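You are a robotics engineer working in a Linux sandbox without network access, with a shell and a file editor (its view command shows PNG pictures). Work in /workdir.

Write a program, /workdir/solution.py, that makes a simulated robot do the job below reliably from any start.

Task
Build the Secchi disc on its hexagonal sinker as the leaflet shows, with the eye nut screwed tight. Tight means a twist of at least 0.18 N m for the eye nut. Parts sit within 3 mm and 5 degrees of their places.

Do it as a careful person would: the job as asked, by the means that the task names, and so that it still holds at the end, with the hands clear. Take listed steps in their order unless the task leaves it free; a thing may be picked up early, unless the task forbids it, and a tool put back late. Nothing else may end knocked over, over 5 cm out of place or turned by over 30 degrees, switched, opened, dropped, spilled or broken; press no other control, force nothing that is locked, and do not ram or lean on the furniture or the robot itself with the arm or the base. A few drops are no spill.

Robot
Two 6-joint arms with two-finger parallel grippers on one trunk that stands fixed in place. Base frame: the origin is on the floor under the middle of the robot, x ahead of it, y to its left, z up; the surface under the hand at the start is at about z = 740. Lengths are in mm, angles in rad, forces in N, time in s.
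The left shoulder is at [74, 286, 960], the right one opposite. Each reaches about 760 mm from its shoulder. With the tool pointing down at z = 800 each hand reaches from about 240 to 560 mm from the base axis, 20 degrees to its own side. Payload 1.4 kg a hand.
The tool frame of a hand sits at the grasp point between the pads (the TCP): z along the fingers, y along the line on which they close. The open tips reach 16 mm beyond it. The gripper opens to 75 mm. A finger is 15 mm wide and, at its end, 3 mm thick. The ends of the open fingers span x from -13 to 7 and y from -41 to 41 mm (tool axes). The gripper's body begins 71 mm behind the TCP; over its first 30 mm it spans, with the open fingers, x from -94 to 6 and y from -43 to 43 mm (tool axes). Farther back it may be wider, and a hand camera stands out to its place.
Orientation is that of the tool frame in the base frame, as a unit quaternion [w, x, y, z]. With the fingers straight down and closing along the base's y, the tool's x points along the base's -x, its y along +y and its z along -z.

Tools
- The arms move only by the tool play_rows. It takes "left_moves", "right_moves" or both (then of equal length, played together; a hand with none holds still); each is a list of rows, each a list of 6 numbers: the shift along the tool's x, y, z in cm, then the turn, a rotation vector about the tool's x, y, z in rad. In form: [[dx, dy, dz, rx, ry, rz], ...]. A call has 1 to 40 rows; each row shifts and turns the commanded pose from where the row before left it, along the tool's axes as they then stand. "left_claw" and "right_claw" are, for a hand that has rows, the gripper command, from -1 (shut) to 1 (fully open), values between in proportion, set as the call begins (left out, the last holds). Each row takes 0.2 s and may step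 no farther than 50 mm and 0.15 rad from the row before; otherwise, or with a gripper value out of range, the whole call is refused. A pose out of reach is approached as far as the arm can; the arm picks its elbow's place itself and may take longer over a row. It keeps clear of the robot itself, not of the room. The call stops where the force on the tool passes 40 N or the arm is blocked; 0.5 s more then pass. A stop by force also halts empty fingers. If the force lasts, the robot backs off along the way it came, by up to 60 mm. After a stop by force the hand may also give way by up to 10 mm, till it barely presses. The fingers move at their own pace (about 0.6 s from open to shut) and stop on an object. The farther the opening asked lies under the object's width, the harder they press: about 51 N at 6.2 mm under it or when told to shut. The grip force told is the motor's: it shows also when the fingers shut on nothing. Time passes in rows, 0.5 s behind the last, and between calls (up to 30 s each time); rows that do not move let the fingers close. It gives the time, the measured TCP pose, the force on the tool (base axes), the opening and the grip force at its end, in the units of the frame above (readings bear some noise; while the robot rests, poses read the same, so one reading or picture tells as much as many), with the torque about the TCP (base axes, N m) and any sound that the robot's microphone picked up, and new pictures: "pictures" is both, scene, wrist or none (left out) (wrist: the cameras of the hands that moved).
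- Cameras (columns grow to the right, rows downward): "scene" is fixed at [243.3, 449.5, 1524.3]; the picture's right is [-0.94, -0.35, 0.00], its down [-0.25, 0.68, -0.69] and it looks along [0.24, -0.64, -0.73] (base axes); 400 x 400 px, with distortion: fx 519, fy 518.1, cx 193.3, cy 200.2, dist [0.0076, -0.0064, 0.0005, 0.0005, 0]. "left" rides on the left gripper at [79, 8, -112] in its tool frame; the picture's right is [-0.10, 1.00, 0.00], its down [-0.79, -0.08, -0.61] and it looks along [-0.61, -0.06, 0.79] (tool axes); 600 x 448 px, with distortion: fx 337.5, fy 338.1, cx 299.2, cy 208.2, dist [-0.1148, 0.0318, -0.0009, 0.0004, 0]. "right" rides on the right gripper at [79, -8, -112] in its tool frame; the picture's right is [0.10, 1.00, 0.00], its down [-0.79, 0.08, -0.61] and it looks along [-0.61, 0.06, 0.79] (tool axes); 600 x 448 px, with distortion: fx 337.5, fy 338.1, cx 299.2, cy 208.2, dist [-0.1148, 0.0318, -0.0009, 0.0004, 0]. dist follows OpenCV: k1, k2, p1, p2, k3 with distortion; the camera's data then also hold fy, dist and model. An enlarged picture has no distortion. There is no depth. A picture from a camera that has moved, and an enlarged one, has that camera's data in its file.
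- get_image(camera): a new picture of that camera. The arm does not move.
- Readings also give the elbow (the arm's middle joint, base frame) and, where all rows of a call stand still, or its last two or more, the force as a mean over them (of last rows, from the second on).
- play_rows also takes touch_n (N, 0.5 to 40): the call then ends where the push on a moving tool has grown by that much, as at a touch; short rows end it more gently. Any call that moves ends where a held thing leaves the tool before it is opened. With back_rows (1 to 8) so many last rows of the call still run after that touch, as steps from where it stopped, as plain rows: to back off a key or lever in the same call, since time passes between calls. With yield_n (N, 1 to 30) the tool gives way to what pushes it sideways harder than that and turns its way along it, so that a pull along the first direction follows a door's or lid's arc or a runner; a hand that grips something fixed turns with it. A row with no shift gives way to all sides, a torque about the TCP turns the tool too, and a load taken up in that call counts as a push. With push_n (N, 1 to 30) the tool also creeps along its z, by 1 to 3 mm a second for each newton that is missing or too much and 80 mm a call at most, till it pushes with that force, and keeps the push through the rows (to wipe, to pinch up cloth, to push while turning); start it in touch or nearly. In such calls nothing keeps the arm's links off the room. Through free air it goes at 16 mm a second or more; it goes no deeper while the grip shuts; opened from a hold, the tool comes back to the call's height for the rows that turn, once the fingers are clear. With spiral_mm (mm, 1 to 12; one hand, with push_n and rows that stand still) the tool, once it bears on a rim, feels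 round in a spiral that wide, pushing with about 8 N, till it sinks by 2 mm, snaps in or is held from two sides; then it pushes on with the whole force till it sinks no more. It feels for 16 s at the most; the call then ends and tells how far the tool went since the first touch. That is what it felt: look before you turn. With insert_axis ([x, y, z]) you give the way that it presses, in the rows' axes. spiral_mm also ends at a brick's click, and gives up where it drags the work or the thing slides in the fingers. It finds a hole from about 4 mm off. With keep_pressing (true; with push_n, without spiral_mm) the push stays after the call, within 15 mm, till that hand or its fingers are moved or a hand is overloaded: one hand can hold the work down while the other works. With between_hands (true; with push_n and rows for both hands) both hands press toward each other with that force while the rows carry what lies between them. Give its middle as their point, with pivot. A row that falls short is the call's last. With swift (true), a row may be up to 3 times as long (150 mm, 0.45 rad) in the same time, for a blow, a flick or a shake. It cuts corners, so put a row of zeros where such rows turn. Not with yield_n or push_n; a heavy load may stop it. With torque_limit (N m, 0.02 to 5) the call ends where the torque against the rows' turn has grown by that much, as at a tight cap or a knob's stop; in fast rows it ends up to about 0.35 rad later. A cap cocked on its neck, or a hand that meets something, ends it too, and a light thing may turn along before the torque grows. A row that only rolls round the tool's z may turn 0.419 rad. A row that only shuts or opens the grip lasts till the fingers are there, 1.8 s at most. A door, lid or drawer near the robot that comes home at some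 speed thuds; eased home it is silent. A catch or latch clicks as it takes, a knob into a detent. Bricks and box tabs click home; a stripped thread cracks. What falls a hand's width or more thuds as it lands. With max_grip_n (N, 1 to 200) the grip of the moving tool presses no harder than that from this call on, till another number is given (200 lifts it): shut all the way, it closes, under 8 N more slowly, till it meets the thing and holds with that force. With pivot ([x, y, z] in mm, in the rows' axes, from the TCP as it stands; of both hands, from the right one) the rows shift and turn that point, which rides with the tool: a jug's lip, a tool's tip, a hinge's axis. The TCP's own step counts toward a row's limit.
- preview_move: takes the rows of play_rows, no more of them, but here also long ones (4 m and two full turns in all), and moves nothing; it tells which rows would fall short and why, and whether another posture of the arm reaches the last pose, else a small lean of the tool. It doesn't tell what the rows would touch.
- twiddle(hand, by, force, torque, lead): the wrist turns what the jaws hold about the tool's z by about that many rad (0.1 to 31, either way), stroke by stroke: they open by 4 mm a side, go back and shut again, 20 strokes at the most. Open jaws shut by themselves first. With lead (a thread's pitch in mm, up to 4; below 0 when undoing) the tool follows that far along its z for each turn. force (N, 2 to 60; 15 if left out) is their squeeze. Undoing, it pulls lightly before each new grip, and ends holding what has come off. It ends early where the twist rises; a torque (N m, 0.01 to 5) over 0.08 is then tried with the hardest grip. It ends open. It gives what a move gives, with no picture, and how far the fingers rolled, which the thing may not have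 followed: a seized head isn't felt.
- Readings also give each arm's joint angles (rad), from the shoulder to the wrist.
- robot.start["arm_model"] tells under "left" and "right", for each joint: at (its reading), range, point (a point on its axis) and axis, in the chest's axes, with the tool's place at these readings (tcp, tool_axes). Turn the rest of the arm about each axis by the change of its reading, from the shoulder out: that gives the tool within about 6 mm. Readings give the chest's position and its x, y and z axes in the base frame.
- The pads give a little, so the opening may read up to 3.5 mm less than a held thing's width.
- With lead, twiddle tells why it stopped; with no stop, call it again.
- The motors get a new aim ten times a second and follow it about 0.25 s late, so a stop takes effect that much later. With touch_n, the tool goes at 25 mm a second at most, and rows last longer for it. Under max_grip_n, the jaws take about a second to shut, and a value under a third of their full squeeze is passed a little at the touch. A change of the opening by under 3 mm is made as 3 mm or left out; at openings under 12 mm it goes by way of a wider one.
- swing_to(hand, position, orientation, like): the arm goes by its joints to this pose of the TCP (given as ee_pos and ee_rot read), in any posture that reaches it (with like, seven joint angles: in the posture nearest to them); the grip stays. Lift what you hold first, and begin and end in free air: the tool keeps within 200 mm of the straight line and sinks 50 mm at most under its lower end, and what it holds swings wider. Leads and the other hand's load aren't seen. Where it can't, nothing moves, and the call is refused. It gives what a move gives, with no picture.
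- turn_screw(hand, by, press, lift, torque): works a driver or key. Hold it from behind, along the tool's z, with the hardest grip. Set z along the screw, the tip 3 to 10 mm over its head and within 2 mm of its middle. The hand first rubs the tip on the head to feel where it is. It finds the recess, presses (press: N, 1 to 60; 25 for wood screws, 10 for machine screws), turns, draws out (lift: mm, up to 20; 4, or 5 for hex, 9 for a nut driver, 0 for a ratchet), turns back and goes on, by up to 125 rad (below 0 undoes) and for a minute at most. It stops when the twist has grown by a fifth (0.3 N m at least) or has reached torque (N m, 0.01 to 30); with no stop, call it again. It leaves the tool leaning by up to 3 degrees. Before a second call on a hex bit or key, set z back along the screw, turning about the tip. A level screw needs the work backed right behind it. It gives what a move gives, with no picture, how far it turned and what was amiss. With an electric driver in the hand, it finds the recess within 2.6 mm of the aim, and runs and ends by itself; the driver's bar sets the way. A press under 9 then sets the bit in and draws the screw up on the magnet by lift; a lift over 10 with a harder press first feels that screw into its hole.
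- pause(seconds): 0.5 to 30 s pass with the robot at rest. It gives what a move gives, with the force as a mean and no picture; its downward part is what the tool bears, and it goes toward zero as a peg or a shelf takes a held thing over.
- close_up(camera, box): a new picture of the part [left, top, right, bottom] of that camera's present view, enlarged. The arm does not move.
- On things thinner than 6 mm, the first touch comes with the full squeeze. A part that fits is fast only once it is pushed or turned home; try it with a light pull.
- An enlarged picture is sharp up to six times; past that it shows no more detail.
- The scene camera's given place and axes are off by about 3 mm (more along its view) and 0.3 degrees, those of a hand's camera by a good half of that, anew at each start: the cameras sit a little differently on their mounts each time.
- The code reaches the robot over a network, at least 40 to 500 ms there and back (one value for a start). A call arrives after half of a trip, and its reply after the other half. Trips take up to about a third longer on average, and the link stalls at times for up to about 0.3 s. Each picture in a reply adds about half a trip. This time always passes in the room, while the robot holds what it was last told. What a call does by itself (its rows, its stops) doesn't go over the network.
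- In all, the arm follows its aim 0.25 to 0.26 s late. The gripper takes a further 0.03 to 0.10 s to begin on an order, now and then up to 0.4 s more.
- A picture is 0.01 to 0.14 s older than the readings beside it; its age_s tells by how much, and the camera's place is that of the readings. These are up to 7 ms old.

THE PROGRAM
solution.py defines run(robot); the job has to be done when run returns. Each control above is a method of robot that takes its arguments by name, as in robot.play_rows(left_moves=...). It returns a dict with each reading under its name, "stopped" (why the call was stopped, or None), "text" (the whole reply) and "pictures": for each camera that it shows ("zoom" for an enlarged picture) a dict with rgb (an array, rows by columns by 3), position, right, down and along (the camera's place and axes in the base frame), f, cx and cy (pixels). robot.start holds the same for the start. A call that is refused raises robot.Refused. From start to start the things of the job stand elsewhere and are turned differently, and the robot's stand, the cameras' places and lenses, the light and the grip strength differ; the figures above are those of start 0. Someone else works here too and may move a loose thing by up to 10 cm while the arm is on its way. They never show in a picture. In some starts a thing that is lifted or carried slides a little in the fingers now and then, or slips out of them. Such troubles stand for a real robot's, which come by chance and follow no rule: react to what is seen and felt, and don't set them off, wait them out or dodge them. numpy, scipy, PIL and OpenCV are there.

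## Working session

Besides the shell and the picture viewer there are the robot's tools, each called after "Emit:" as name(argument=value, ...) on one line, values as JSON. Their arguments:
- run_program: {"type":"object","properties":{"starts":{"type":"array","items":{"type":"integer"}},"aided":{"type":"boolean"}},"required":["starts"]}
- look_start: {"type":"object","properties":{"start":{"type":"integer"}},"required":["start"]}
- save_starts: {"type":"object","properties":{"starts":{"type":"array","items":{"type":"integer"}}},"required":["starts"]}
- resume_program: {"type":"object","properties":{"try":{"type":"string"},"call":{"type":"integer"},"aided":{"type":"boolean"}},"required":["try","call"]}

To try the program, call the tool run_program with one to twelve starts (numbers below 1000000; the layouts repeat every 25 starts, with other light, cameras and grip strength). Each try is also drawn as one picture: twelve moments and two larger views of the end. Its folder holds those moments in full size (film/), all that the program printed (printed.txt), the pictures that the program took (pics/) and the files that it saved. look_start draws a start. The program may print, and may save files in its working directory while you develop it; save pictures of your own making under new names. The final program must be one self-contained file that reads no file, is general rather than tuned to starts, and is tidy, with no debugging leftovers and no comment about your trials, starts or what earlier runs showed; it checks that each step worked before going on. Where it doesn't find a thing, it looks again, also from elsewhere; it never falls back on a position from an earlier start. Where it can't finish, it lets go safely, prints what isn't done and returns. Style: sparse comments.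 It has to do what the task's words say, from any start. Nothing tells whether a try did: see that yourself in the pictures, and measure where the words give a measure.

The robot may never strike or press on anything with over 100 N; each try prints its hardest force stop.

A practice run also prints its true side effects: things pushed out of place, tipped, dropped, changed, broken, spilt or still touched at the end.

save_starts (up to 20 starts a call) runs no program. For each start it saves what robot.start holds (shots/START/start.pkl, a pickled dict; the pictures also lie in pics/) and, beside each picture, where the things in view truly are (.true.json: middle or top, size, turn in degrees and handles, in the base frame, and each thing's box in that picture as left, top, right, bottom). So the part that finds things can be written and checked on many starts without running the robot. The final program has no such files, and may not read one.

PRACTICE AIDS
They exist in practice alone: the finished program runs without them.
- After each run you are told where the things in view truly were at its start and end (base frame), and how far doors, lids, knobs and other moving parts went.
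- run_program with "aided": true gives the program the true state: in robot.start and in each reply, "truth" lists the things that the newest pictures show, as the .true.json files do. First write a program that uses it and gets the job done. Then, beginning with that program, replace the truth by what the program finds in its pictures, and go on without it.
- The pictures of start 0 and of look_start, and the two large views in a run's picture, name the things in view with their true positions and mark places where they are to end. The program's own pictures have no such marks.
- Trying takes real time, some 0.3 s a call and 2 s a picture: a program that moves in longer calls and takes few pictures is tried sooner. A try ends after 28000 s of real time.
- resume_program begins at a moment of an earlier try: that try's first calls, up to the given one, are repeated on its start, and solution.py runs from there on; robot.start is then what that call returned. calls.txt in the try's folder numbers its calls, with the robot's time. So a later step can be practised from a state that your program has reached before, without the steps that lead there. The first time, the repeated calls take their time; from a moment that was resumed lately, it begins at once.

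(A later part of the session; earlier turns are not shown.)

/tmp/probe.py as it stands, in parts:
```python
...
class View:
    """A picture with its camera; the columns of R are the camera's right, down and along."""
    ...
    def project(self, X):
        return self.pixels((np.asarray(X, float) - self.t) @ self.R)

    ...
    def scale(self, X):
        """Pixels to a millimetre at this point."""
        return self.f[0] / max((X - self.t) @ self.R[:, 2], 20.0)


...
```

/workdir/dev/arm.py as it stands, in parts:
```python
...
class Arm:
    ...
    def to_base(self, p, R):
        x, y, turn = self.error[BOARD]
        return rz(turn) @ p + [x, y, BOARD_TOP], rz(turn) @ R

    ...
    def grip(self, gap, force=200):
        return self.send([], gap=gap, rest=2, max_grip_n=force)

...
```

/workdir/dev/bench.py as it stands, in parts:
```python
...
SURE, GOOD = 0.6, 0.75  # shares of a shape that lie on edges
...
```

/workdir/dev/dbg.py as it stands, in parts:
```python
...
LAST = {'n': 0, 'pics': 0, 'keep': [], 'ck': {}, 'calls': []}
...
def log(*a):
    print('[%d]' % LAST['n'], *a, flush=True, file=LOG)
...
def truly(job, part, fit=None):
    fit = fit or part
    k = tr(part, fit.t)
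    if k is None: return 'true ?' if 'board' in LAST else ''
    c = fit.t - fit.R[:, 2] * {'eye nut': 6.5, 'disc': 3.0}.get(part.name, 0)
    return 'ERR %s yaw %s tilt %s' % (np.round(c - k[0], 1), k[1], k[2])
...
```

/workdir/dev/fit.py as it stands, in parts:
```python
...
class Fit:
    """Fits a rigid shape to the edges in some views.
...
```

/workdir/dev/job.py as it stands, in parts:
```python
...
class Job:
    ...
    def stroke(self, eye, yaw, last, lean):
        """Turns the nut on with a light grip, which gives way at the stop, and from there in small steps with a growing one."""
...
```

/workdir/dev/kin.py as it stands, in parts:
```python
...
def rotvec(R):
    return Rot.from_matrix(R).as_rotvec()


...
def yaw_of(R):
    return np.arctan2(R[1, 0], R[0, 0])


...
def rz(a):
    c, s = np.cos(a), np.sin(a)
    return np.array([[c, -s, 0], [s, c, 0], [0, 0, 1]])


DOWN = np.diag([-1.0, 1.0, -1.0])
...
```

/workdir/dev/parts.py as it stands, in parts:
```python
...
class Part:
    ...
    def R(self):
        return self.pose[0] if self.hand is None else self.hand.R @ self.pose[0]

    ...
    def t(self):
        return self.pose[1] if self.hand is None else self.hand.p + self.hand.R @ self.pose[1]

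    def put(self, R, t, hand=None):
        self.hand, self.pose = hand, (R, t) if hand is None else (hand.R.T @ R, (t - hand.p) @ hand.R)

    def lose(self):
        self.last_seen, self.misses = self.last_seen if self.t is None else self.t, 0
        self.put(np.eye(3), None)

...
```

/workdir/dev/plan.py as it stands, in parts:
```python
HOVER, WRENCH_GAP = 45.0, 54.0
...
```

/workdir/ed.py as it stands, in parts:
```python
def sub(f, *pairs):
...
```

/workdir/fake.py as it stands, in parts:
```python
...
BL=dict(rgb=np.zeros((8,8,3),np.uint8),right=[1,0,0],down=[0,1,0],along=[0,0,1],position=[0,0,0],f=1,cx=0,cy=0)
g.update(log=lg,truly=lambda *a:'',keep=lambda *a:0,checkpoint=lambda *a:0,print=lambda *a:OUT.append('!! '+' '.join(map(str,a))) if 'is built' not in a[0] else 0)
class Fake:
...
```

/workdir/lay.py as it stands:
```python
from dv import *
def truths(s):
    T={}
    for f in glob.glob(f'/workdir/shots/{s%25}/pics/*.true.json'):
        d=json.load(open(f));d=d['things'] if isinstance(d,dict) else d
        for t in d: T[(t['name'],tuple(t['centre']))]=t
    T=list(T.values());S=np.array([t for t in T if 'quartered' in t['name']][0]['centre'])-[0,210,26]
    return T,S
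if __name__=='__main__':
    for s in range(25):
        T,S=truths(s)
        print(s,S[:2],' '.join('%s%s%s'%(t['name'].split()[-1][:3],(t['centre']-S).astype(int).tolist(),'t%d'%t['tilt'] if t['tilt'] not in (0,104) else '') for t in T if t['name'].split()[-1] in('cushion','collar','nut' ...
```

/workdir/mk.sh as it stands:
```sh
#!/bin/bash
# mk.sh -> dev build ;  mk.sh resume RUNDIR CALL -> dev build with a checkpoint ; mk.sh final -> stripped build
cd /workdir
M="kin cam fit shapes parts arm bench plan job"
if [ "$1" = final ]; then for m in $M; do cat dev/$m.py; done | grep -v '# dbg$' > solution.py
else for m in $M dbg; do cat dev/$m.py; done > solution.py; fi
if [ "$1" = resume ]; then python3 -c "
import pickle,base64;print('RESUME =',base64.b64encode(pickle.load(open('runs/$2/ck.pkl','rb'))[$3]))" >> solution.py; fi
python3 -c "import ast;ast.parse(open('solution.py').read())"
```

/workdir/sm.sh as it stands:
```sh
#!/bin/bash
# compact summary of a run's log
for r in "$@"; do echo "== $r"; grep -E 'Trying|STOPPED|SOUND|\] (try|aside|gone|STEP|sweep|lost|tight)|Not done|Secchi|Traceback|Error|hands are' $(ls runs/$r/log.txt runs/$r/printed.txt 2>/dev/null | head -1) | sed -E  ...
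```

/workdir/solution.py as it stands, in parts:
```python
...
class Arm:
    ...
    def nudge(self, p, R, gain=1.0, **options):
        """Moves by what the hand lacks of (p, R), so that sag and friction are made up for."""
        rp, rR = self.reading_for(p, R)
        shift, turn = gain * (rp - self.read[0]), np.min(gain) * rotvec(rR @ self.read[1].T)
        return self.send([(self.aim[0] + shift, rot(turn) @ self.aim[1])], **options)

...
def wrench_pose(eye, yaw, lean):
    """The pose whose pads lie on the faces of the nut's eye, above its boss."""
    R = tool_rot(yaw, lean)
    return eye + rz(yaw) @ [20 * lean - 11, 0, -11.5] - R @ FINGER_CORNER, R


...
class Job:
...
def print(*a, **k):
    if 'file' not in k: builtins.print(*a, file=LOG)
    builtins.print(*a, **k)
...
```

```bash
cd /workdir && cat ed.py && python3 - <<'E'
from ed import sub
sub('parts',("    hand, pose, last_seen, misses, steady = None, (np.eye(3), None), None, 0, False\n",
"    hand, pose, last_seen, misses, steady = None, (np.eye(3), None), None, 0, False\n    sure = 0.6  # the least share of its shape that a fit lays on edges\n"),
("    width, size, height, lying_tilt = 2 * (eye_r + wire), 34.0, foot + eye_r + wire, 1.815\n",
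"    width, size, height, lying_tilt, sure = 2 * (eye_r + wire), 34.0, foot + eye_r + wire, 1.815, 0.5\n"))
sub('job',("""            if fit is not None and fit.count > max(30, 45 - part.misses) and fit.support > max(SURE, GOOD - 0.01 * part.misses):
                part.put(fit.R, fit.t)
""","""            if fit is not None and fit.count > max(30, 45 - part.misses):
                if fit.support > max(part.sure, GOOD - 0.01 * part.misses - 0.002 * max(fit.count - 60, 0)):
                    part.put(fit.R, fit.t)
"""),("        if fit.support < SURE:\n            part.lose()","        if fit.support < part.sure:\n            part.lose()"),
("        log('stroke', arm.gap, arm.twist, truly(self, self.bench.nut))  # dbg\n","        log('stroke', arm.gap, arm.twist, arm.force)  # dbg\n        spy(self, 'shut')  # dbg\n"),
("            try:\n                tight = self.stroke(eye, first, last, lean)\n            finally:\n                arm.grip(WRENCH_GAP)\n",
"            spy(self, 'back')  # dbg\n            try:\n                tight = self.stroke(eye, first, last, lean)\n                spy(self, 'turned')  # dbg\n            finally:\n                arm.grip(WRENCH_GAP)\n            spy(self, 'open')  # dbg\n"))
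sub('dbg',("class Spy:","""def spy(job, tag):
    r = job.arm.robot
    if 'scene' not in LAST: LAST['scene'] = View(r.get_image(camera='scene')['pictures']['scene'])
    v = LAST['scene']; X = job.arm.to_base(np.array([0, 0, 51.]), DOWN)[0]; c = v.project(X); h = 125 * v.scale(X)
    c = np.clip(c, h, 400 - h)
    w = View(r.close_up(camera='scene', box=[int(k) for k in np.r_[c - h, c + h]])['pictures']['zoom'])
    D = job.bench.disc
    if 'dfit' not in LAST:
        fits = [Fit([w], D.edges, rz(a), X + d, [.03, .03, .1, 10, 10, 10], (14, 9, 6, 4, 3, 2, 1)) for a in (0,) for d in np.mgrid[-8:9:8, -8:9:8, 0:1].reshape(3, -1).T]
        LAST['dfit'] = max(fits, key=lambda f: f.support)
    f0 = LAST['dfit']
    f = Fit([w], D.edges, f0.R, f0.t, [.03, .03, .15, 3, 3, .5], (9, 6, 4, 3, 2, 1))
    tru = [(t['name'][-6:], t['yaw'], t['tilt']) for t in LAST.get('T', []) if any(k in t['name'] for k in ('quartered', 'sinker', 'nut'))]
    log('spy', tag, LAST['pics'], 'yaw %.2f' % np.degrees(yaw_of(f.R)), np.degrees(rotvec(f.R @ f0.R.T)[:2]), f.t - f0.t, round(f.support, 2), tru)
class Spy:"""))
E
sed -i 's/checkpoint=lambda \*a:0/checkpoint=lambda *a:0,spy=lambda *a:0/' fake.py; ./mk.sh && OMP_NUM_THREADS=1 python3 fake.py 7 | cut -c1-100; grep -n SURE dev/*.py
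```

```text
def sub(f, *pairs):
    s=open('/workdir/dev/%s.py'%f).read()
    for a,b in pairs:
        if isinstance(a,tuple):
            i=s.index(a[0]); j=s.index(a[1],i) if a[1] else len(s); s=s[:i]+b+s[j:]
        else:
            assert s.count(a)==1,(f,a,s.count(a)); s=s.replace(a,b)
    open('/workdir/dev/%s.py'%f,'w').write(s)
7 [492. -20.] True 12s cus:r m42 h0.0 l0.50 g48 | col:r m38 h0.5 l0.63 g44 | >-165,94 t0 | dis:l m41
dev/bench.py:4:SURE, GOOD = 0.6, 0.75  # shares of a shape that lie on edges
dev/bench.py:122:                if best[0].support > SURE or fit.count < 75:
```

Emit:
run_program(starts=[207,222,203,209,217,200], aided=true)

```text
start 207: the program ran to its end; ended at 896 s after 588 calls; force stops 0; side effects: none; picture: runs/031_start207/film.png
truly, at the start (base frame, mm): rubber cushion middle [515.0, -152.0, 752.0], turned -153.0 degrees; rubber cushion middle [384.0, -173.0, 751.0], turned 89.0 degrees; quartered disc middle [492.0, 190.0, 774.0], turned -90.0 degrees; brass collar middle [493.0, 66.0, 752.0], turned -103.0 degrees; eye nut middle [411.0, -253.0, 752.0], turned -21.0 degrees; hexagonal sinker middle [492.0, -20.0, 791.0], turned -90.0 degrees; green work board middle [492.0, 30.0, 757.0], turned -90.0 degrees; secchi disc leaflet middle [690.0, 34.0, 883.0], turned -89.0 degrees
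truly, at the end (base frame, mm): rubber cushion middle [492.0, -21.0, 810.0], turned 115.0 degrees; quartered disc middle [491.0, -20.0, 796.0], turned -94.0 degrees; brass collar middle [492.0, -21.0, 818.0], turned -152.0 degrees; eye nut middle [492.0, -20.0, 848.0], turned -97.0 degrees
Trying again: the fingers missed the eye nut
The Secchi disc is built and its eye nut is tight.

start 222: the program ran to its end; ended at 848 s after 556 calls; force stops 0; side effects: none; picture: runs/031_start222/film.png
truly, at the start (base frame, mm): rubber cushion middle [452.0, -28.0, 752.0], turned -115.0 degrees; rubber cushion middle [491.0, 146.0, 752.0], turned -139.0 degrees; quartered disc middle [492.0, 290.0, 774.0], turned -90.0 degrees; brass collar middle [509.0, -133.0, 752.0], turned -166.0 degrees; eye nut middle [390.0, -42.0, 752.0], turned 67.0 degrees; hexagonal sinker middle [492.0, 80.0, 791.0], turned -90.0 degrees; green work board middle [492.0, 130.0, 757.0], turned -90.0 degrees; secchi disc leaflet middle [691.0, 46.0, 883.0], turned -90.0 degrees
truly, at the end (base frame, mm): rubber cushion middle [492.0, 80.0, 810.0], turned -103.0 degrees; quartered disc middle [492.0, 80.0, 796.0], turned -90.0 degrees; brass collar middle [492.0, 79.0, 818.0], turned -146.0 degrees; eye nut middle [492.0, 80.0, 848.0], turned 26.0 degrees
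The Secchi disc is built and its eye nut is tight.

start 203: the program ran to its end; ended at 729 s after 583 calls; force stops 0; side effects: none; picture: runs/031_start203/film.png
truly, at the start (base frame, mm): rubber cushion middle [421.0, -27.0, 752.0], turned 103.0 degrees; rubber cushion middle [404.0, -102.0, 752.0], turned 47.0 degrees; quartered disc middle [492.0, 240.0, 774.0], turned -90.0 degrees; brass collar middle [554.0, -217.0, 744.0], turned -93.0 degrees; eye nut middle [481.0, -28.0, 757.0], turned 155.0 degrees; hexagonal sinker middle [492.0, 30.0, 791.0], turned -90.0 degrees; green work board middle [492.0, 80.0, 757.0], turned -90.0 degrees; secchi disc leaflet middle [703.0, 41.0, 883.0], turned -90.0 degrees
truly, at the end (base frame, mm): rubber cushion middle [492.0, 30.0, 810.0], turned 62.0 degrees; quartered disc middle [492.0, 30.0, 796.0], turned -90.0 degrees; brass collar middle [492.0, 30.0, 818.0], turned -75.0 degrees; eye nut middle [492.0, 30.0, 848.0], turned -162.0 degrees
Trying again: the disc does not sit on the stud
The Secchi disc is built and its eye nut is tight.

start 209: the program ran to its end; ended at 1345 s after 922 calls; force stops 0; side effects: none; picture: runs/031_start209/film.png
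truly, at the start (base frame, mm): rubber cushion middle [601.0, -193.0, 750.0], turned -132.0 degrees; rubber cushion middle [482.0, -38.0, 752.0], turned 91.0 degrees; quartered disc middle [542.0, 240.0, 774.0], turned -90.0 degrees; brass collar middle [536.0, 114.0, 752.0], turned -2.0 degrees; eye nut middle [454.0, -85.0, 757.0], turned 1.0 degrees; hexagonal sinker middle [542.0, 30.0, 791.0], turned -90.0 degrees; green work board middle [542.0, 80.0, 757.0], turned -90.0 degrees
truly, at the end (base frame, mm): rubber cushion middle [541.0, 29.0, 810.0], turned -42.0 degrees; quartered disc middle [541.0, 30.0, 796.0], turned -91.0 degrees; brass collar middle [542.0, 30.0, 818.0], turned -38.0 degrees; eye nut middle [542.0, 30.0, 848.0], turned 67.0 degrees
Trying again: the collar is not where it was
Trying again: the eye nut is not in the fingers as it should be
Trying again: the right hand was stopped on its way
Trying again: the left hand was stopped on its way
The Secchi disc is built and its eye nut is tight.

start 217: the program ran to its end; ended at 1479 s after 1433 calls; force stops 0; side effects: none; picture: runs/031_start217/film.png
truly, at the start (base frame, mm): rubber cushion middle [482.0, -1.0, 752.0], turned 74.0 degrees; rubber cushion middle [384.0, 56.0, 751.0], turned 55.0 degrees; quartered disc middle [492.0, 140.0, 774.0], turned -90.0 degrees; brass collar middle [544.0, -310.0, 744.0], turned 96.0 degrees; eye nut middle [388.0, -290.0, 752.0], turned 124.0 degrees; hexagonal sinker middle [492.0, -70.0, 791.0], turned -90.0 degrees; green work board middle [492.0, -20.0, 757.0], turned -90.0 degrees; secchi disc leaflet middle [704.0, -5.0, 883.0], turned -90.0 degrees
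truly, at the end (base frame, mm): rubber cushion middle [491.0, -71.0, 782.0], turned 84.0 degrees; rubber cushion middle [330.0, -73.0, 744.0], turned 38.0 degrees; quartered disc middle [492.0, -70.0, 796.0], turned -88.0 degrees; brass collar middle [617.0, -315.0, 744.0], turned 91.0 degrees; eye nut middle [388.0, -290.0, 752.0], turned 124.0 degrees
Trying again: the right hand was stopped on its way
Trying again: there is no way to take the collar
Trying again: there is no way to take the collar
Trying again: there is no way to take the collar
Trying again: there is no way to take the collar
Trying again: there is no way to take the collar
Trying again: there is no way to take the collar
Trying again: the disc slipped out
Trying again: there is no way to take the collar
Trying again: there is no way to take the collar
Trying again: the disc slipped out
Trying again: there is no way to take the collar
Trying again: there is no way to take the collar
Trying again: there is no way to take the collar
Trying again: there is no way to take the collar
Not done: not on the sinker: cushion, collar, eye nut
Not done: the eye nut is not tight.

start 200: the program ran to its end; ended at 743 s after 651 calls; force stops 0; side effects: none; picture: runs/031_start200/film.png
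truly, at the start (base frame, mm): rubber cushion middle [433.0, -44.0, 752.0], turned -78.0 degrees; rubber cushion middle [453.0, -218.0, 752.0], turned 125.0 degrees; quartered disc middle [492.0, 90.0, 774.0], turned -90.0 degrees; brass collar middle [504.0, -369.0, 744.0], turned 47.0 degrees; eye nut middle [451.0, -282.0, 757.0], turned -130.0 degrees; hexagonal sinker middle [492.0, -120.0, 791.0], turned -90.0 degrees; green work board middle [492.0, -70.0, 757.0], turned -90.0 degrees; secchi disc leaflet middle [698.0, -117.0, 883.0], turned -91.0 degrees; clipboard middle [550.0, 700.0, 859.0], turned -90.0 degrees
truly, at the end (base frame, mm): rubber cushion middle [491.0, -121.0, 782.0], turned -88.0 degrees; rubber cushion middle [492.0, -121.0, 810.0], turned 123.0 degrees; quartered disc middle [491.0, -121.0, 796.0], turned -90.0 degrees; brass collar middle [492.0, -121.0, 818.0], turned 79.0 degrees; eye nut middle [492.0, -120.0, 848.0], turned -142.0 degrees; clipboard middle [550.0, 700.0, 859.0], turned -90.0 degrees; hexagonal sinker middle [492.0, -120.0, 791.0], turned -92.0 degrees
Trying again: the disc does not sit on the stud
The Secchi disc is built and its eye nut is tight.
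```

```bash
cd /workdir && N=40 ./sm.sh 031_start217 && N=30 ./sm.sh 031_start209
```

```text
== 031_start217
[22] STEP []
[55] try [0. 0.] [-0.29 -0.13 80.5 ]
[71] STEP [cushion]
[119] try [0. 0.] [-0.52 -0.27 80.09]
[132] STEP [cushion, disc]
[174] try [0. 0.] [-1.98 -0.31 87.85]
[191] try [0. 0.] [ 0.29 -0.2 85.85]
[212] try [0.21 0.67] [ 0.09 1.11 88.93]
[224] try [-0.65 -0.91] [-0.42 -0.16 79.98]
[235] STEP [cushion, disc, cushion]
[254] STOPPED row 4 (right hand): the held thing left the tool
Trying again: the right hand was stopped on its way
[255] STEP [cushion, disc, cushion]
[262] gone collar ERR [-71.8 9.8 1.9] yaw 91.0 tilt 0
Trying again: there is no way to take the collar
[267] STEP [cushion, disc, cushion]
Trying again: there is no way to take the collar
[271] STEP [cushion, disc, cushion]
[301] aside cushion [-163.76 -5.55 -1.24] [-0. 0. 1.] [ 1.22 -0.5 2.56] ERR [-1.8 -0.5 1.8] yaw 92.0 tilt 1
[306] STEP [cushion, disc]
[347] aside disc [-185.39 173.88 11.87] [-0.01 -0.01 1. ] [4.42 3.73 6.76] ERR [-1.3 -0.1 1.9] yaw -58.0 tilt 2
[351] STEP [cushion]
[401] try [0. 0.] [-0.13 -0.89 79.69]
[415] STEP [cushion, disc]
[451] try [0. 0.] [ 0.67 0.32 85.66]
[469] try [-0.44 -0.23] [-0.51 -0.04 77.67]
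[479] STEP [cushion, disc, cushion]
Trying again: there is no way to take the collar
[479] STEP [cushion, disc, cushion]
Trying again: there is no way to take the collar
[482] STEP [cushion, disc, cushion]
[525] aside cushion [-165.78 -4.92 -3.55] [-0. 0. 1.] [-0.82 0.11 0.44] ERR [ 1.2 -0.9 -0.5] yaw 59.0 tilt 1
[530] STEP [cushion, disc]
[565] aside disc [-186.57 172.24 12.16] [-0.02 -0.01 1. ] [3.22 2.13 7.09] ERR [-0.5 1.3 2.2] yaw -54.0 tilt 2
[569] STEP [cushion]
[617] try [0. 0.] [ 0.09 0.44 80.61]
[630] STEP [cushion, disc]
[667] try [0. 0.] [-0.19 1.38 85.85]
[683] try [0. 0.] [-0.47 0.07 85.89]
[704] try [1.12 0.02] [ 2.92 0.87 87.25]
== 031_start209
[17] STEP []
[52] try [0. 0.] [-0.09 -0.62 79.6 ]
[74] STEP [cushion]
Trying again: the collar is not where it was
[83] STEP [cushion]
[111] aside collar [-164.5 69.19 -3.56] [-0. 0. 1.] [ 0.42 -0.79 -0.11] ERR [ 0.5 0.2 -0.6] yaw -12.0 tilt 0
[115] STEP [cushion]
[165] try [0. 0.] [ 0.41 0.37 79.24]
[179] STEP [cushion, disc]
[214] try [0. 0.] [ 0.09 -0.83 81.09]
[225] STEP [cushion, disc, cushion]
[266] try [0. 0.] [-0.73 -0.93 80.88]
[275] STEP [4]
[307] aside eye nut [-187.83 -131.37 26.89] [ 0.09 -0.15 0.98] [ 2.02 -1.3 1.94] ERR [ 0.6 -2.4 2.5] yaw 28.0 tilt 5
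[311] STEP [4]
Trying again: the eye nut is not in the fingers as it should be
[340] STOPPED row 1 (left hand): the held thing left the tool
[340] STEP [4]
[367] aside eye nut [-190.52 -105.76 -0.85] [-0.63 0.74 -0.24] [-0.53 -0.77 -0.01] ERR [-0.5 -0.6 -0.3] yaw 41.0 tilt 104
[371] STEP [4]
[405] aside eye nut [-188.62 -79.72 27.35] [0.2 0.22 0.95] [1.32 0.23 2.03] ERR [-0.9 2.8 1.1] yaw -47.0 tilt 19
[410] STEP [4]
[430] STOPPED row 8 (right hand): the held thing left the tool
Trying again: the right hand was stopped on its way
[431] STEP [4]
[461] aside eye nut [-189.52 -130.09 -0.31] [-0.97 -0.04 -0.25] [ 0.39 -0.17 0.45] ERR [-0.2 -0.8 -0.7] yaw 89.0 tilt 105
[465] STEP [4]
[493] aside eye nut [-188.3 -131.13 28.31] [ 0.02 -0.34 0.94] [ 1.57 -1.08 2.97] ERR [-0.4 0.1 2.2] yaw -169.0 tilt 21
[497] STEP [4]
[516] STOPPED row 6 (left hand): the held thing left the tool
```

```bash
cd /workdir && grep -E '\] (spy|stroke)' runs/031_start207/log.txt | sed -E "s/ +/ /g; s/'//g" | cut -c1-150 | head -90
```

```text
[390] spy back 116 yaw 2.25 [ 0. -0.] [-0.03 0.03 0.03] 0.81 [(d disc, -88.0, 0), (ye nut, -57.0, 0), (sinker, -90.0, 0)]
[391] stroke 7.5 -0.01 [-3.5 -1.4 0.1]
[392] spy shut 117 yaw 2.03 [ 0.01 -0. ] [-0.2 -0.1 -0. ] 0.83 [(d disc, -88.0, 0), (ye nut, -79.0, 0), (sinker, -90.0, 0)]
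[400] spy turned 118 yaw 1.04 [-0.28 -0.02] [-0.3 -0.2 0.02] 0.82 [(d disc, -89.0, 0), (ye nut, 145.0, 0), (sinker, -90.0, 0)]
[402] spy open 119 yaw 1.05 [0.01 0.02] [-0.38 -0.25 0.01] 0.81 [(d disc, -89.0, 0), (ye nut, 145.0, 0), (sinker, -90.0, 0)]
[405] spy back 120 yaw 1.05 [0. 0.01] [-0.38 -0.26 0.01] 0.82 [(d disc, -89.0, 0), (ye nut, 145.0, 0), (sinker, -90.0, 0)]
[406] stroke 7.5 -0.04 [-3.6 -1.3 -0.1]
[407] spy shut 121 yaw 0.68 [0.02 0.01] [-0.37 -0.13 0.01] 0.82 [(d disc, -89.0, 0), (ye nut, 101.0, 0), (sinker, -91.0, 0)]
[415] spy turned 122 yaw 0.14 [-0.09 0.22] [0.03 0.07 0.02] 0.81 [(d disc, -90.0, 0), (ye nut, -35.0, 0), (sinker, -91.0, 0)]
[417] spy open 123 yaw 0.11 [0.01 0.02] [-0.21 0.1 0.01] 0.81 [(d disc, -90.0, 0), (ye nut, -35.0, 0), (sinker, -91.0, 0)]
[421] spy back 124 yaw 0.11 [0.01 0.01] [-0.21 0.08 -0. ] 0.82 [(d disc, -90.0, 0), (ye nut, -35.0, 0), (sinker, -91.0, 0)]
[422] stroke 7.5 -0.02 [-0.5 0.2 0.4]
[423] spy shut 125 yaw -0.07 [ 0.03 -0.01] [-0.28 0.16 0. ] 0.82 [(d disc, -90.0, 0), (ye nut, -79.0, 0), (sinker, -91.0, 0)]
[431] spy turned 126 yaw -0.66 [0.04 0.01] [-0.2 0.03 -0. ] 0.82 [(d disc, -91.0, 0), (ye nut, 145.0, 0), (sinker, -92.0, 0)]
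[433] spy open 127 yaw -0.67 [0.02 0. ] [-0.2 0.04 -0.01] 0.81 [(d disc, -91.0, 0), (ye nut, 145.0, 0), (sinker, -92.0, 0)]
[436] spy back 128 yaw -0.67 [0.03 0. ] [-0.21 0.05 -0. ] 0.83 [(d disc, -91.0, 0), (ye nut, 145.0, 0), (sinker, -92.0, 0)]
[437] stroke 7.5 -0.02 [2.9 1.8 1. ]
[438] spy shut 129 yaw -0.66 [0.04 0. ] [-0.28 -0.04 0.02] 0.83 [(d disc, -91.0, 0), (ye nut, 101.0, 0), (sinker, -91.0, 0)]
[446] spy turned 130 yaw -1.07 [-0.27 -0.34] [-0.28 -0.02 0.01] 0.8 [(d disc, -91.0, 0), (ye nut, -35.0, 0), (sinker, -92.0, 0)]
[448] spy open 131 yaw -1.03 [ 0.03 -0.01] [-0.15 -0.02 0.01] 0.82 [(d disc, -91.0, 0), (ye nut, -35.0, 0), (sinker, -92.0, 0)]
[451] spy back 133 yaw -1.03 [ 0.03 -0. ] [-0.15 -0.02 0.01] 0.81 [(d disc, -91.0, 0), (ye nut, -35.0, 0)]
[452] stroke 7.5 -0.01 [ 1. 1.2 -0.3]
[453] spy shut 134 yaw -0.80 [ 0.04 -0.03] [-0.22 0.06 -0. ] 0.82 [(d disc, -91.0, 0), (ye nut, -79.0, 0)]
[461] spy turned 135 yaw -1.15 [ 0.02 -0.02] [-0.2 -0.06 0.01] 0.81 [(d disc, -91.0, 0), (ye nut, 145.0, 0)]
[463] spy open 136 yaw -1.14 [ 0.02 -0.01] [-0.2 -0.08 0.01] 0.82 [(d disc, -91.0, 0), (ye nut, 145.0, 0)]
[466] spy back 137 yaw -1.15 [ 0.03 -0. ] [-0.2 -0.07 0.01] 0.8 [(d disc, -91.0, 0), (ye nut, 145.0, 0)]
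[467] stroke 7.5 0.01 [3.3 1.2 1.4]
[468] spy shut 138 yaw -0.99 [0.02 0. ] [-0.23 0. -0.01] 0.83 [(d disc, -91.0, 0), (ye nut, 101.0, 0)]
[476] spy turned 139 yaw -1.67 [0.01 0. ] [-0.25 -0.07 0.03] 0.81 [(d disc, -92.0, 0), (ye nut, -35.0, 0)]
[478] spy open 140 yaw -1.66 [0.03 0.01] [-0.25 -0.07 0.02] 0.83 [(d disc, -92.0, 0), (ye nut, -35.0, 0)]
[481] spy back 141 yaw -1.66 [0.03 0.01] [-0.26 -0.07 0.03] 0.82 [(d disc, -92.0, 0), (ye nut, -35.0, 0)]
[482] stroke 7.2 0.01 [-1.2 -0.8 -0.1]
[483] spy shut 142 yaw -1.59 [0.02 0.01] [-0.24 -0.08 0.02] 0.82 [(d disc, -92.0, 0), (ye nut, -79.0, 0)]
[491] spy turned 143 yaw -2.24 [-0.02 -0.01] [-0.24 -0.1 0.01] 0.79 [(d disc, -92.0, 0), (ye nut, 144.0, 0)]
[493] spy open 144 yaw -2.23 [0.02 0.01] [-0.23 -0.12 0.01] 0.79 [(d disc, -92.0, 0), (ye nut, 144.0, 0)]
[496] spy back 145 yaw -2.23 [0.02 0.01] [-0.22 -0.12 0. ] 0.81 [(d disc, -92.0, 0), (ye nut, 144.0, 0)]
[497] stroke 7.2 0.0 [1.9 0.8 0. ]
[498] spy shut 146 yaw -2.09 [ 0.03 -0. ] [-0.22 -0.15 0. ] 0.8 [(d disc, -92.0, 0), (ye nut, 101.0, 0)]
[506] spy turned 147 yaw -2.48 [-0.24 -0.02] [-0.16 -0.07 0.02] 0.8 [(d disc, -93.0, 0), (ye nut, -36.0, 0)]
[508] spy open 148 yaw -2.45 [0.04 0.01] [-0.25 -0.12 0.01] 0.8 [(d disc, -93.0, 0), (ye nut, -36.0, 0)]
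[513] spy back 150 yaw -2.44 [0.03 0. ] [-0.24 -0.14 0.01] 0.81 [(d disc, -93.0, 0), (ye nut, -36.0, 0)]
[514] stroke 7.5 -0.02 [-4.3 -2.2 -0.3]
[515] spy shut 151 yaw -2.04 [0.02 0.01] [-0.29 -0.43 0.02] 0.82 [(d disc, -92.0, 0), (ye nut, -79.0, 0)]
[523] spy turned 152 yaw -2.81 [0.02 0.03] [-0.12 -0.11 0.02] 0.79 [(d disc, -93.0, 0), (ye nut, 145.0, 0)]
[525] spy open 153 yaw -2.82 [0.02 0.02] [-0.16 -0.13 0.03] 0.79 [(d disc, -93.0, 0), (ye nut, 145.0, 0)]
[528] spy back 154 yaw -2.80 [0.02 0. ] [-0.14 -0.12 0.02] 0.81 [(d disc, -93.0, 0), (ye nut, 145.0, 0)]
[529] stroke 7.2 0.0 [2.6 1.8 0.8]
[530] spy shut 155 yaw -2.95 [ 0.04 -0.01] [-0.23 -0.25 0. ] 0.82 [(d disc, -93.0, 0), (ye nut, 102.0, 0)]
[538] spy turned 156 yaw -3.46 [-0.18 -0.24] [-0.29 -0.26 0.03] 0.81 [(d disc, -94.0, 0), (ye nut, -36.0, 0)]
[540] spy open 157 yaw -3.43 [0.02 0.02] [-0.2 -0.25 0.02] 0.79 [(d disc, -93.0, 0), (ye nut, -36.0, 0)]
[544] spy back 158 yaw -3.42 [0.03 0.01] [-0.19 -0.26 0.01] 0.81 [(d disc, -93.0, 0), (ye nut, -36.0, 0)]
[545] stroke 7.2 -0.03 [-2.2 -0.3 -0.4]
[546] spy shut 159 yaw -3.53 [0.03 0.01] [-0.15 -0.22 -0. ] 0.82 [(d disc, -94.0, 0), (ye nut, -78.0, 0)]
[554] spy turned 160 yaw -3.70 [-0.16 0.12] [-0.03 -0.2 0.03] 0.79 [(d disc, -94.0, 0), (ye nut, 144.0, 0)]
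[556] spy open 161 yaw -3.68 [0.03 0.02] [-0.18 -0.22 0.02] 0.81 [(d disc, -94.0, 0), (ye nut, 144.0, 0)]
[559] spy back 162 yaw -3.67 [0.03 0.02] [-0.16 -0.23 0.02] 0.82 [(d disc, -94.0, 0), (ye nut, 144.0, 0)]
[560] stroke 7.2 -0.04 [-2. -0.5 0.1]
[561] spy shut 163 yaw -3.61 [0.03 0.02] [-0.17 -0.27 -0. ] 0.84 [(d disc, -94.0, 0), (ye nut, 102.0, 0)]
[569] spy turned 164 yaw -3.79 [-0.07 0.17] [-0. -0.25 0.02] 0.79 [(d disc, -94.0, 0), (ye nut, -35.0, 0)]
[571] spy open 165 yaw -3.78 [0.03 0.02] [-0.23 -0.23 0.02] 0.81 [(d disc, -94.0, 0), (ye nut, -35.0, 0)]
[574] spy back 167 yaw -3.77 [0.03 0.01] [-0.21 -0.24 0.02] 0.82 [(d disc, -94.0, 0), (ye nut, -35.0, 0)]
[575] stroke 7.5 0.04 [0.4 0. 1.1]
[576] spy shut 168 yaw -3.82 [ 0.05 -0.02] [-0.26 -0.18 -0.02] 0.83 [(d disc, -94.0, 0), (ye nut, -78.0, 0)]
[580] spy turned 169 yaw -3.95 [ 0.04 -0. ] [-0.27 -0.16 -0.01] 0.82 [(d disc, -94.0, 0), (ye nut, -97.0, 0)]
[582] spy open 170 yaw -3.93 [0.02 0.01] [-0.25 -0.16 -0.02] 0.82 [(d disc, -94.0, 0), (ye nut, -97.0, 0)]
```

```bash
cd /workdir && for r in 207 222 203; do echo == $r; grep -E '\] (turn|sweep)' runs/031_start$r/log.txt | sed -E "s/ +/ /g" | sed -n '1p;23,44p'; done; for r in 222 203 209 200; do echo $r; grep -E '\] spy (back)' runs/031_start$r/log.txt | awk '{printf "%s ", $6}'; echo; done; grep STEP runs/031_start207/log.txt | cut -c1-80
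```

```text
== 207
[381] sweep right [ 6.45 0.45 1.78 -0.62]
[439] turn 1.43 12 0.1 7.5 [5.3 2.2 0.7] [ 0.03 -0.59 -1.7 ]
[440] turn 1.08 12 0.14 7.5 [ 7.9 4. -0.1] [-0.55 -0.2 -1.45]
[441] turn 0.73 12 0.1 7.5 [ 1.7 1.6 -0.9] [-0.32 -0.28 -1.8 ]
[442] turn 0.38 12 0.11 7.5 [ 2. 1. -1.3] [-0.99 -0.39 -1.49]
[443] turn 0.03 12 0.08 7.5 [-9.7 -6.7 -4.1] [ 0.12 -1.95 -1.98]
[444] turn -0.32 12 0.08 7.5 [-6.6 -5.6 -4.6] [-0.26 0.26 -1.7 ]
[445] turn -0.62 12 0.06 7.5 [-5.4 -5.7 -6.4] [-0.9 1.05 -1.73]
[454] turn 1.43 12 0.13 7.5 [11.1 5. 1.7] [-0.19 2.21 1.3 ]
[455] turn 1.08 12 0.07 7.5 [2.4 1.5 1.6] [0.52 1.4 0.81]
[456] turn 0.73 12 0.06 7.5 [9.4 4.9 1.8] [1.14 0.69 0.91]
[457] turn 0.38 12 0.1 7.5 [-4.8 -2.7 -0.4] [ 1.23 -0.47 0.21]
[458] turn 0.03 12 0.14 7.5 [-8. -7.3 0.4] [ 0.88 0.31 -0.15]
[459] turn -0.32 12 0.1 7.5 [-4.3 -3.7 -0.3] [ 1.43 -0.89 0. ]
[460] turn -0.62 12 0.04 7.5 [11.8 8.4 3. ] [ 1.92 -1.19 0.85]
[469] turn 1.43 12 0.1 7.5 [12.5 4.6 0.7] [-0.99 0.3 -1.26]
[470] turn 1.08 12 0.09 7.5 [4.1 1.6 0. ] [-0.4 -0.77 -2.02]
[471] turn 0.73 12 0.09 7.5 [ 2.5 0.9 -0.2] [-0.56 -0.68 -1.64]
[472] turn 0.38 12 0.12 7.5 [-4.2 -3. -3. ] [-1.22 -0.2 -1.89]
[473] turn 0.03 12 0.09 7.5 [-8.2 -5.7 -3.9] [-0.4 -0.75 -2.03]
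[474] turn -0.32 12 0.14 7.5 [-9.3 -9.3 -6.3] [-0.74 0.54 -2.35]
[475] turn -0.62 12 0.08 7.5 [-6.7 -7.3 -5.9] [ 0.05 0.7 -1.91]
[484] turn 1.43 12 0.11 7.2 [5.8 3.2 0.9] [-0.5 -0.29 -1.34]
== 222
[353] sweep left [ 6.45 0.45 0.73 -1.67]
[409] turn 0.38 12 0.02 7.2 [ 2.7 -2. 2.1] [0.78 0.32 0.4 ]
[410] turn 0.03 12 0.17 7.2 [ 5.6 -3.3 2. ] [ 0.41 -0.18 0.76]
[411] turn -0.32 12 0.06 7.2 [ 2.5 -1.8 -0.4] [ 0.48 -0.57 0.68]
[412] turn -0.67 12 0.11 7.2 [-3.1 1.3 0.5] [-0.42 -0.13 0.26]
[413] turn -1.02 12 0.04 7.2 [-3.9 1.4 -0.4] [-0.84 -1.44 0.26]
[414] turn -1.37 12 0.09 7.2 [-3.3 2.2 0.1] [-0.46 -0.49 -0.04]
[415] turn -1.67 12 0.04 7.2 [-12.5 4.1 -0.1] [-0.65 -1.05 -0.43]
[424] turn 0.38 12 0.13 7.2 [-1.4 -0.3 0.3] [-0.38 -0.64 -0.83]
[425] turn 0.03 12 0.12 7.2 [ 6.6 -4.1 0.9] [-0.07 -0.04 -0.49]
[426] turn -0.32 12 0.1 7.2 [1.7 0. 0.2] [ 0.08 -0.71 -0.97]
[427] turn -0.67 12 0.11 7.2 [-4.4 -0.3 -1.8] [-0.5 -0.35 -1.15]
[428] turn -1.02 12 0.14 7.2 [-0.8 -0.6 -3.2] [-0.71 -0.94 -1.11]
[429] turn -1.37 12 0.1 7.2 [-3.8 0.1 -4. ] [-1.39 -0.72 -0.85]
[430] turn -1.67 12 0.11 7.2 [-6.8 1.1 -4.4] [-0.82 -0.92 -1.13]
[439] turn 0.38 12 0.09 6.9 [ 2.8 -1.8 1.5] [-0.46 -0.66 -0.3 ]
[440] turn 0.03 12 0.12 6.9 [-6.5 3.2 -0.6] [-1.87 -1.1 -0.46]
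[441] turn -0.32 12 0.12 6.9 [-5.7 2.2 0.2] [-0.52 0.01 -0.9 ]
[442] turn -0.67 12 0.07 6.9 [-2.7 0.5 -1.4] [-0.98 -0.15 -0.63]
[443] turn -1.02 12 0.08 6.9 [-4.8 0.8 -1.4] [-0.77 -0.36 -0.43]
[444] turn -1.37 12 0.12 6.9 [-12.3 2.4 -2. ] [-0.75 -0.23 -0.99]
[445] turn -1.67 12 0.1 6.9 [-6.7 0.4 -2.4] [-0.66 -0.6 -0.75]
[454] turn 0.38 12 0.13 7.2 [ 8.1 -5.6 0.9] [ 0.12 -0.95 -0.48]
== 203
[368] sweep left [ 6.45 0.45 0.62 -1.78]
[426] turn 0.27 12 0.14 7.1 [-2.6 1.9 -2. ] [-0.05 1.09 -0.33]
[427] turn -0.08 12 0.1 7.1 [ 7.7 -6.8 1.6] [-1.44 -1.05 -0.31]
[428] turn -0.43 12 0.13 7.1 [ 1.7 -0.7 -0.1] [-0.11 0.16 -0.51]
[429] turn -0.78 12 0.11 7.1 [-0.3 -1. -0.9] [-0.27 0.75 -0.81]
[430] turn -1.13 12 0.12 7.1 [-5.8 3.7 -2. ] [-0.13 -0.03 -1.09]
[431] turn -1.48 12 0.08 7.1 [-4.4 0.8 -3. ] [ 0.22 -0.03 -0.89]
[432] turn -1.78 12 0.06 7.1 [-3.5 0.7 -2.2] [ 0.62 -0.55 -0.92]
[442] turn 0.27 12 0.09 7.1 [ 3.4 -2.6 1.7] [-0.23 0.54 -1.24]
[443] turn -0.08 12 0.08 7.1 [-5.2 2.8 -0.8] [-0.12 1.19 -1.71]
[444] turn -0.43 12 0.1 7.1 [ 1.1 -1.9 -0.6] [-0.33 0.19 -1.11]
[445] turn -0.78 12 0.15 7.1 [-5.6 2.8 -2.4] [-0.53 0.1 -1.61]
[446] turn -1.13 12 0.06 7.1 [-3.2 1.5 -2.9] [-0.44 0.05 -1.52]
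[447] turn -1.48 12 0.13 7.1 [ 5.3 -4.2 -3.4] [ 0.41 -0.02 -0.92]
[448] turn -1.78 12 0.12 7.1 [-12.5 4.7 -5.1] [ 1.06 -0.59 -1.68]
[458] turn 0.27 12 0.08 7.1 [0.1 0.1 0.5] [-0.8 0.64 -0.1 ]
[459] turn -0.08 12 0.16 7.1 [ 1.6 -2.7 -0.6] [0.47 1.06 0.46]
[460] turn -0.43 12 0.09 7.1 [ 0.7 -2.3 2.1] [-0.27 0.4 -0.38]
[461] turn -0.78 12 0.1 7.1 [-1.8 1.8 -0.4] [-0.42 -0.12 -0.34]
[462] turn -1.13 12 0.1 7.1 [-4. 2. 0.2] [-0.35 0.39 -0.29]
[463] turn -1.48 12 0.1 7.1 [-6.7 2.9 -1.5] [ 0.12 -1.22 -0.58]
[464] turn -1.78 12 0.08 7.1 [-4.4 1.6 -1.2] [-0.14 -0.65 -0.68]
[474] turn 0.27 12 0.07 7.1 [ 3.4 -3. 1.2] [ 0.6 0.81 -1.06]
222
2.30 1.14 0.74 0.72 0.62 0.72 0.68 0.61 0.91 0.91 0.77 0.75 0.72 
203
0.32 0.33 0.39 -0.62 -1.62 -1.26 -0.21 -0.53 -1.51 -1.52 -1.19 -0.33 -1.18 
209
2.19 0.32 0.49 -0.12 -0.24 0.03 0.01 -0.43 -0.20 -0.33 -0.25 -0.28 -0.32 -0.61 
200
2.63 1.84 0.75 0.72 0.70 0.92 0.66 0.85 0.69 0.66 0.83 0.62 0.57 
[17] STEP [] board [492.0, 30.0, 757.0] -90.0 cpu 9
[65] STEP ['cushion'] board [492.0, 30.0, 757.0] -90.0 cpu 10
[93] STEP ['cushion'] board [492.0, 30.0, 757.0] -90.0 cpu 13
[149] STEP ['cushion', 'disc'] board [492.0, 30.0, 757.0] -90.0 cpu 16
[199] STEP ['cushion', 'disc', 'cushion'] board [492.0, 30.0, 757.0] -90.0 cpu 1
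[253] STEP ['cushion', 'disc', 'cushion', 'collar'] board [492.0, 30.0, 757.0] -
[293] STEP ['cushion', 'disc', 'cushion', 'collar'] board [492.0, 30.0, 757.0] -
[334] STEP ['cushion', 'disc', 'cushion', 'collar'] board [492.0, 30.0, 757.0] -
[381] STEP ['cushion', 'disc', 'cushion', 'collar', 'eye nut'] board [492.0, 30.
[587] STEP ['cushion', 'disc', 'cushion', 'collar'] board [492.0, 30.0, 757.0] -
[587] STEP ['cushion', 'disc', 'cushion', 'collar', 'eye nut'] board [492.0, 30.
```

```bash
cd /workdir && grep -B8 -A3 'does not sit' runs/031_start203/log.txt | cut -c1-220; grep -B8 -A3 'does not sit' runs/031_start200/log.txt | cut -c1-220; echo; sed -n '/^\[235\] STEP/,/^\[267\] STEP/p' runs/031_start217/log.txt | cut -c1-220
```

```text
[157] down [ 0.7   0.24 64.25] [ 5.94 -1.78  7.56] [-0.3  0.3 -1.5] 9.8 26.9
[158] down [ 0.55  0.2  57.01] [ 6.14 -1.88  7.63] [ 0.   0.3 -1.2] 9.6 26.9
[159] down [ 1.12  0.03 49.64] [ 5.34 -1.98  7.87] [-0.4 -0.2 -1.6] 9.2 26.9
[160] down [ 0.82  0.52 43.63] [ 5.74 -2.48  6.74] [ 2.4 -2.4 -2.2] 10.2 26.9
[161] down [ 0.26  0.85 39.14] [ 6.54 -2.48  7.5 ] [ 0.3 -0.4 -1.3] 9.3 26.9
[165] travel left [-75.93  50.01 258.07] 54.5 1
[167] cal left 0 0.0 [-0.02 -0.    0.07] [ 0.71  0.37 -0.24] [1.03 1.09 0.77] 0.96 93.595635175827
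[168] measure disc 0.57 150 [ 0.81 -0.49 49.5 ] [-0.01  0.01  1.  ] 91.7 ERR [ 1.8 -0.5 -1.5] yaw -88.0 tilt 0
Trying again: the disc does not sit on the stud
[168] STEP ['cushion'] board [492.0, 80.0, 757.0] -90.0 cpu 18
[168] travel left [-58.52  38.74 183.78] 106.6 1
[170] cal left 0 0.0 [-0.01 -0.   -0.01] [-0.15 -0.62 -0.25] [0.62 0.76 0.64] 0.35 320.46952027399936
[140] down [-0.13  0.05 56.6 ] [ 9.52  2.19 10.9 ] [-6.1 -0.5 -1.1] 0.0 27.4
[141] down [ 0.85  0.09 50.85] [8.96 2.06 9.63] [-0.5  0.4 -1.5] 1.3 27.4
[142] down [ 0.84 -0.07 43.94] [8.9  2.07 9.55] [-1.2 -0.5 -1.3] 1.3 27.2
[143] down [ 0.81 -0.01 40.65] [8.89 1.91 9.06] [ 0.5 -0.4 -0.3] 1.9 27.2
[144] down [ 0.12 -0.15 38.43] [9.7  1.52 9.72] [-6.3 -1.6 -0.5] 1.2 27.2
[147] travel right [-83.74 -34.33 214.67] 35.4 1
[149] cal right 0 0.0 [-0.08 -0.02  0.08] [ 0.3  -0.34  0.14] [0.8  1.01 0.64] 0.93 143.46797427081833
[150] measure disc 0.95 153 [-0.78 -0.27 51.36] [0. 0. 1.] -2.3 ERR [ 0.2 -0.3  0.4] yaw -92.0 tilt 0
Trying again: the disc does not sit on the stud
[150] STEP ['cushion'] board [492.0, -71.0, 757.0] -90.0 cpu 16
[150] travel right [ -4.31  -1.57 171.92] 75.5 1
[152] cal right 0 0.0 [-0.12  0.04  0.05] [-0.37 -0.14 -0.51] [0.66 0.77 0.54] 0.93 73.5986899345378

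[235] STEP ['cushion', 'disc', 'cushion'] board [492.0, -20.0, 757.0] -90.0 cpu 21
[235] grasp collar right 35.9 [  49.78 -238.82   10.22] -0.5 0.49 44.0
[236] travel right [  49.78 -238.82   55.22] 37.2 1
[238] cal right 0 0.0 [-0.19 -0.09 -0.03] [-0.01 -2.61 -0.09] [1.7  2.04 1.28] 1.0 26.61020686017112
[239] measure collar 0.91 81 [  52.66 -242.51   -2.78] [0.   0.02 1.  ] 0.1 ERR [ 0.7 -2.5  1.2] yaw 96.0 tilt 0
[239] grasp collar right 40.0 [  48.71 -239.97   10.8 ] -0.5 0.51 44.0
[241] cal right 0 0.0 [-0.14 -0.04  0.04] [-0.22 -1.44 -0.19] [1.74 2.06 1.35] 1.0 25.405863487976745
[242] measure collar 0.91 78 [  53.22 -241.27   -2.95] [-0.01  0.02  1.  ] 0.1 ERR [ 1.2 -1.3  1.1] yaw 96.0 tilt 0
[242] miss [  0.79   1.31 -15.86] [-4.3 -1.2  1.4] 0
[244] down [  50.8  -240.16   -3.72] [ 1.5   0.22 -0.22] [-0.8 -0.7  1. ] 0.0 44.1
[245] down [  51.27 -241.17   -4.32] [ 1.29 -0.13 -1.32] [-1.4  0.1  1.6] 1.1 44.1
[246] down [  52.02 -240.99   -4.23] [ 0.58  1.05 -2.88] [ 4.5  0.8 -0.5] 2.7 43.9
[247] down [  52.03 -241.19   -5.1 ] [ 0.16  0.09 -3.68] [-2.1 -0.5  3.4] 3.5 43.9
[248] down [  52.39 -241.02   -5.49] [-0.57  1.28 -5.07] [-6.1 -0.3  3.2] 4.9 43.9
[249] measure collar 0.98 77 [  53.25 -242.15   -3.  ] [-0.01  0.01  1.  ] 0.1 ERR [ 1.3 -2.1  1. ] yaw 96.0 tilt 0
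[249] miss [-1.08 -0.21 -0.9 ] [-6.1 -0.3  3.2] 0
[250] gap 29.1 30.6 [2.02 1.13 0.27] [-3.6 -0.7  2.3]
[253] held collar 0.94 61 [ 3.44 -0.06 13.41] [-0.5  -0.01 -0.87] 29.1 [  54.35 -240.35   43.79] ERR [ 0.3 -1.3  1.8] yaw 96.0 tilt 0
[253] travel right [ -3.35  -1.53 122.85] 15.1 2
[254] STOPPED stopped in row 4 (right hand): the held thing left the tool; the commanded pose is now the measured one
Trying again: the right hand was stopped on its way
[255] STEP ['cushion', 'disc', 'cushion'] board [492.0, -20.0, 757.0] -90.0 cpu 23
[256] travel right [ -18.67 -239.16  183.78] 82.7 1
[258] cal right 0 0.0 [-0.16 -0.2   0.04] [-0.8  -1.19  0.54] [1.47 1.56 1.01] 0.9 149.50165713680263
[259] spot collar (0.95, 87, array([  53.21, -235.19,   -2.14]), array([0.02, 0.03, 1.  ]), 'ERR [1.2 0.8 1.9] yaw 99.0 tilt 0')
[259] grasp collar right 35.6 [  50.62 -239.71   11.3 ] 1.06 0.59 44.0
[260] travel right [  50.62 -239.71   56.3 ] 37.8 1
[262] cal right 0 0.0 [ 0.27 -0.25 -0.06] [2.09 1.52 0.9 ] [1.45 1.51 1.13] 0.64 218.28887345063595
[262] gone collar ERR [-71.8   9.8   1.9] yaw 91.0 tilt 0
[263] measure collar 0.27 66 [  73.71 -232.17    0.99] [0.   0.64 0.77] -0.0 ERR [-51.3  12.8   5. ] yaw 91.0 tilt 0
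[264] spot collar (0.98, 78, array([ 127.35, -244.15,   -4.47]), array([ 0., -0.,  1.]), 'ERR [ 2.3  0.9 -0.5] yaw 91.0 tilt 0')
[265] measure collar 0.97 78 [ 126.98 -244.37   -4.09] [-0.   -0.01  1.  ] 0.0 ERR [ 2.   0.6 -0.1] yaw 91.0 tilt 0
Trying again: there is no way to take the collar
[267] STEP ['cushion', 'disc', 'cushion'] board [492.0, -20.0, 757.0] -90.0 cpu 24
```

```bash
cd /workdir && cat > dev/exp.py <<'E'


VARIANT = dict(turn=0.08, step=0.35, force=12, each=True, n=7)
def stroke(self, eye, yaw, last, lean):
    arm, V = self.arm, VARIANT
    LAST['k'] = LAST.get('k', 0) + 1
    if LAST['k'] > V['n']: raise SystemExit
    arm.grip(0, V['force'])
    spy(self, 'shut')
    while yaw > last + 0.01:
        yaw = max(yaw - V['step'], last)
        arm.nudge(*wrench_pose(eye, yaw, lean), 1.0, turn=V['turn'], gap=0, max_grip_n=V['force'])
        log('turn', round(yaw, 2), arm.twist, arm.gap, arm.force, arm.p - wrench_pose(eye, yaw, lean)[0])
        if V['each']: spy(self, 'step')
    return False
Job.stroke = stroke
E
./mk.sh resume 031_start207 381 && cat dev/exp.py >> solution.py; python3 - <<'E'
import json,glob
for n in (0,3,7,17,22,23):
    f=glob.glob(f'/workdir/shots/{n}/**/*scene*.true.json',recursive=True)
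    if f:
        T=json.load(open(f[0]));T=T if isinstance(T,list) else T.get('things')
        print(n,[ {k:v for k,v in t.items() if k!='box'} for t in T if 'leaflet' in t['name']])
E
ls runs/031_start217/pics | head -12
```

```text
0 [{'name': 'secchi disc leaflet', 'centre': [698.0, -117.0, 883.0], 'size': [420.0, 145.0, 287.0], 'yaw': -91.0, 'tilt': 0, 'foot_top_z': [740.0, 1027.0]}]
3 [{'name': 'secchi disc leaflet', 'centre': [703.0, 41.0, 883.0], 'size': [420.0, 145.0, 287.0], 'yaw': -90.0, 'tilt': 0, 'foot_top_z': [740.0, 1027.0]}]
7 []
17 [{'name': 'secchi disc leaflet', 'centre': [704.0, -5.0, 883.0], 'size': [420.0, 145.0, 287.0], 'yaw': -90.0, 'tilt': 0, 'foot_top_z': [740.0, 1027.0]}]
22 [{'name': 'secchi disc leaflet', 'centre': [691.0, 46.0, 883.0], 'size': [420.0, 145.0, 287.0], 'yaw': -90.0, 'tilt': 0, 'foot_top_z': [740.0, 1027.0]}]
23 []
000_left.json
000_left.png
000_right.json
000_right.png
000_scene.json
000_scene.png
005_left.json
005_left.png
006_left.json
006_left.png
008_zoom.json
008_zoom.png
```

Emit:
resume_program(try="031_start207", call=381, aided=true)

```text
start 207: the program ran to its end; ended at 763 s after 167 calls; force stops 0; side effects: none; picture: runs/032_start207/film.png
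truly, at the start (base frame, mm): rubber cushion middle [515.0, -152.0, 752.0], turned -153.0 degrees; rubber cushion middle [384.0, -173.0, 751.0], turned 89.0 degrees; quartered disc middle [492.0, 190.0, 774.0], turned -90.0 degrees; brass collar middle [493.0, 66.0, 752.0], turned -103.0 degrees; eye nut middle [411.0, -253.0, 752.0], turned -21.0 degrees; hexagonal sinker middle [492.0, -20.0, 791.0], turned -90.0 degrees; green work board middle [492.0, 30.0, 757.0], turned -90.0 degrees; secchi disc leaflet middle [690.0, 34.0, 883.0], turned -89.0 degrees
truly, at the end (base frame, mm): rubber cushion middle [492.0, -21.0, 810.0], turned 118.0 degrees; quartered disc middle [491.0, -20.0, 796.0], turned -92.0 degrees; brass collar middle [491.0, -21.0, 818.0], turned -150.0 degrees; eye nut middle [492.0, -20.0, 851.0], turned 145.0 degrees; hexagonal sinker middle [492.0, -20.0, 791.0], turned -92.0 degrees; green work board middle [492.0, 30.0, 757.0], turned -90.0 degrees; secchi disc leaflet middle [690.0, 34.0, 883.0], turned -89.0 degrees
```

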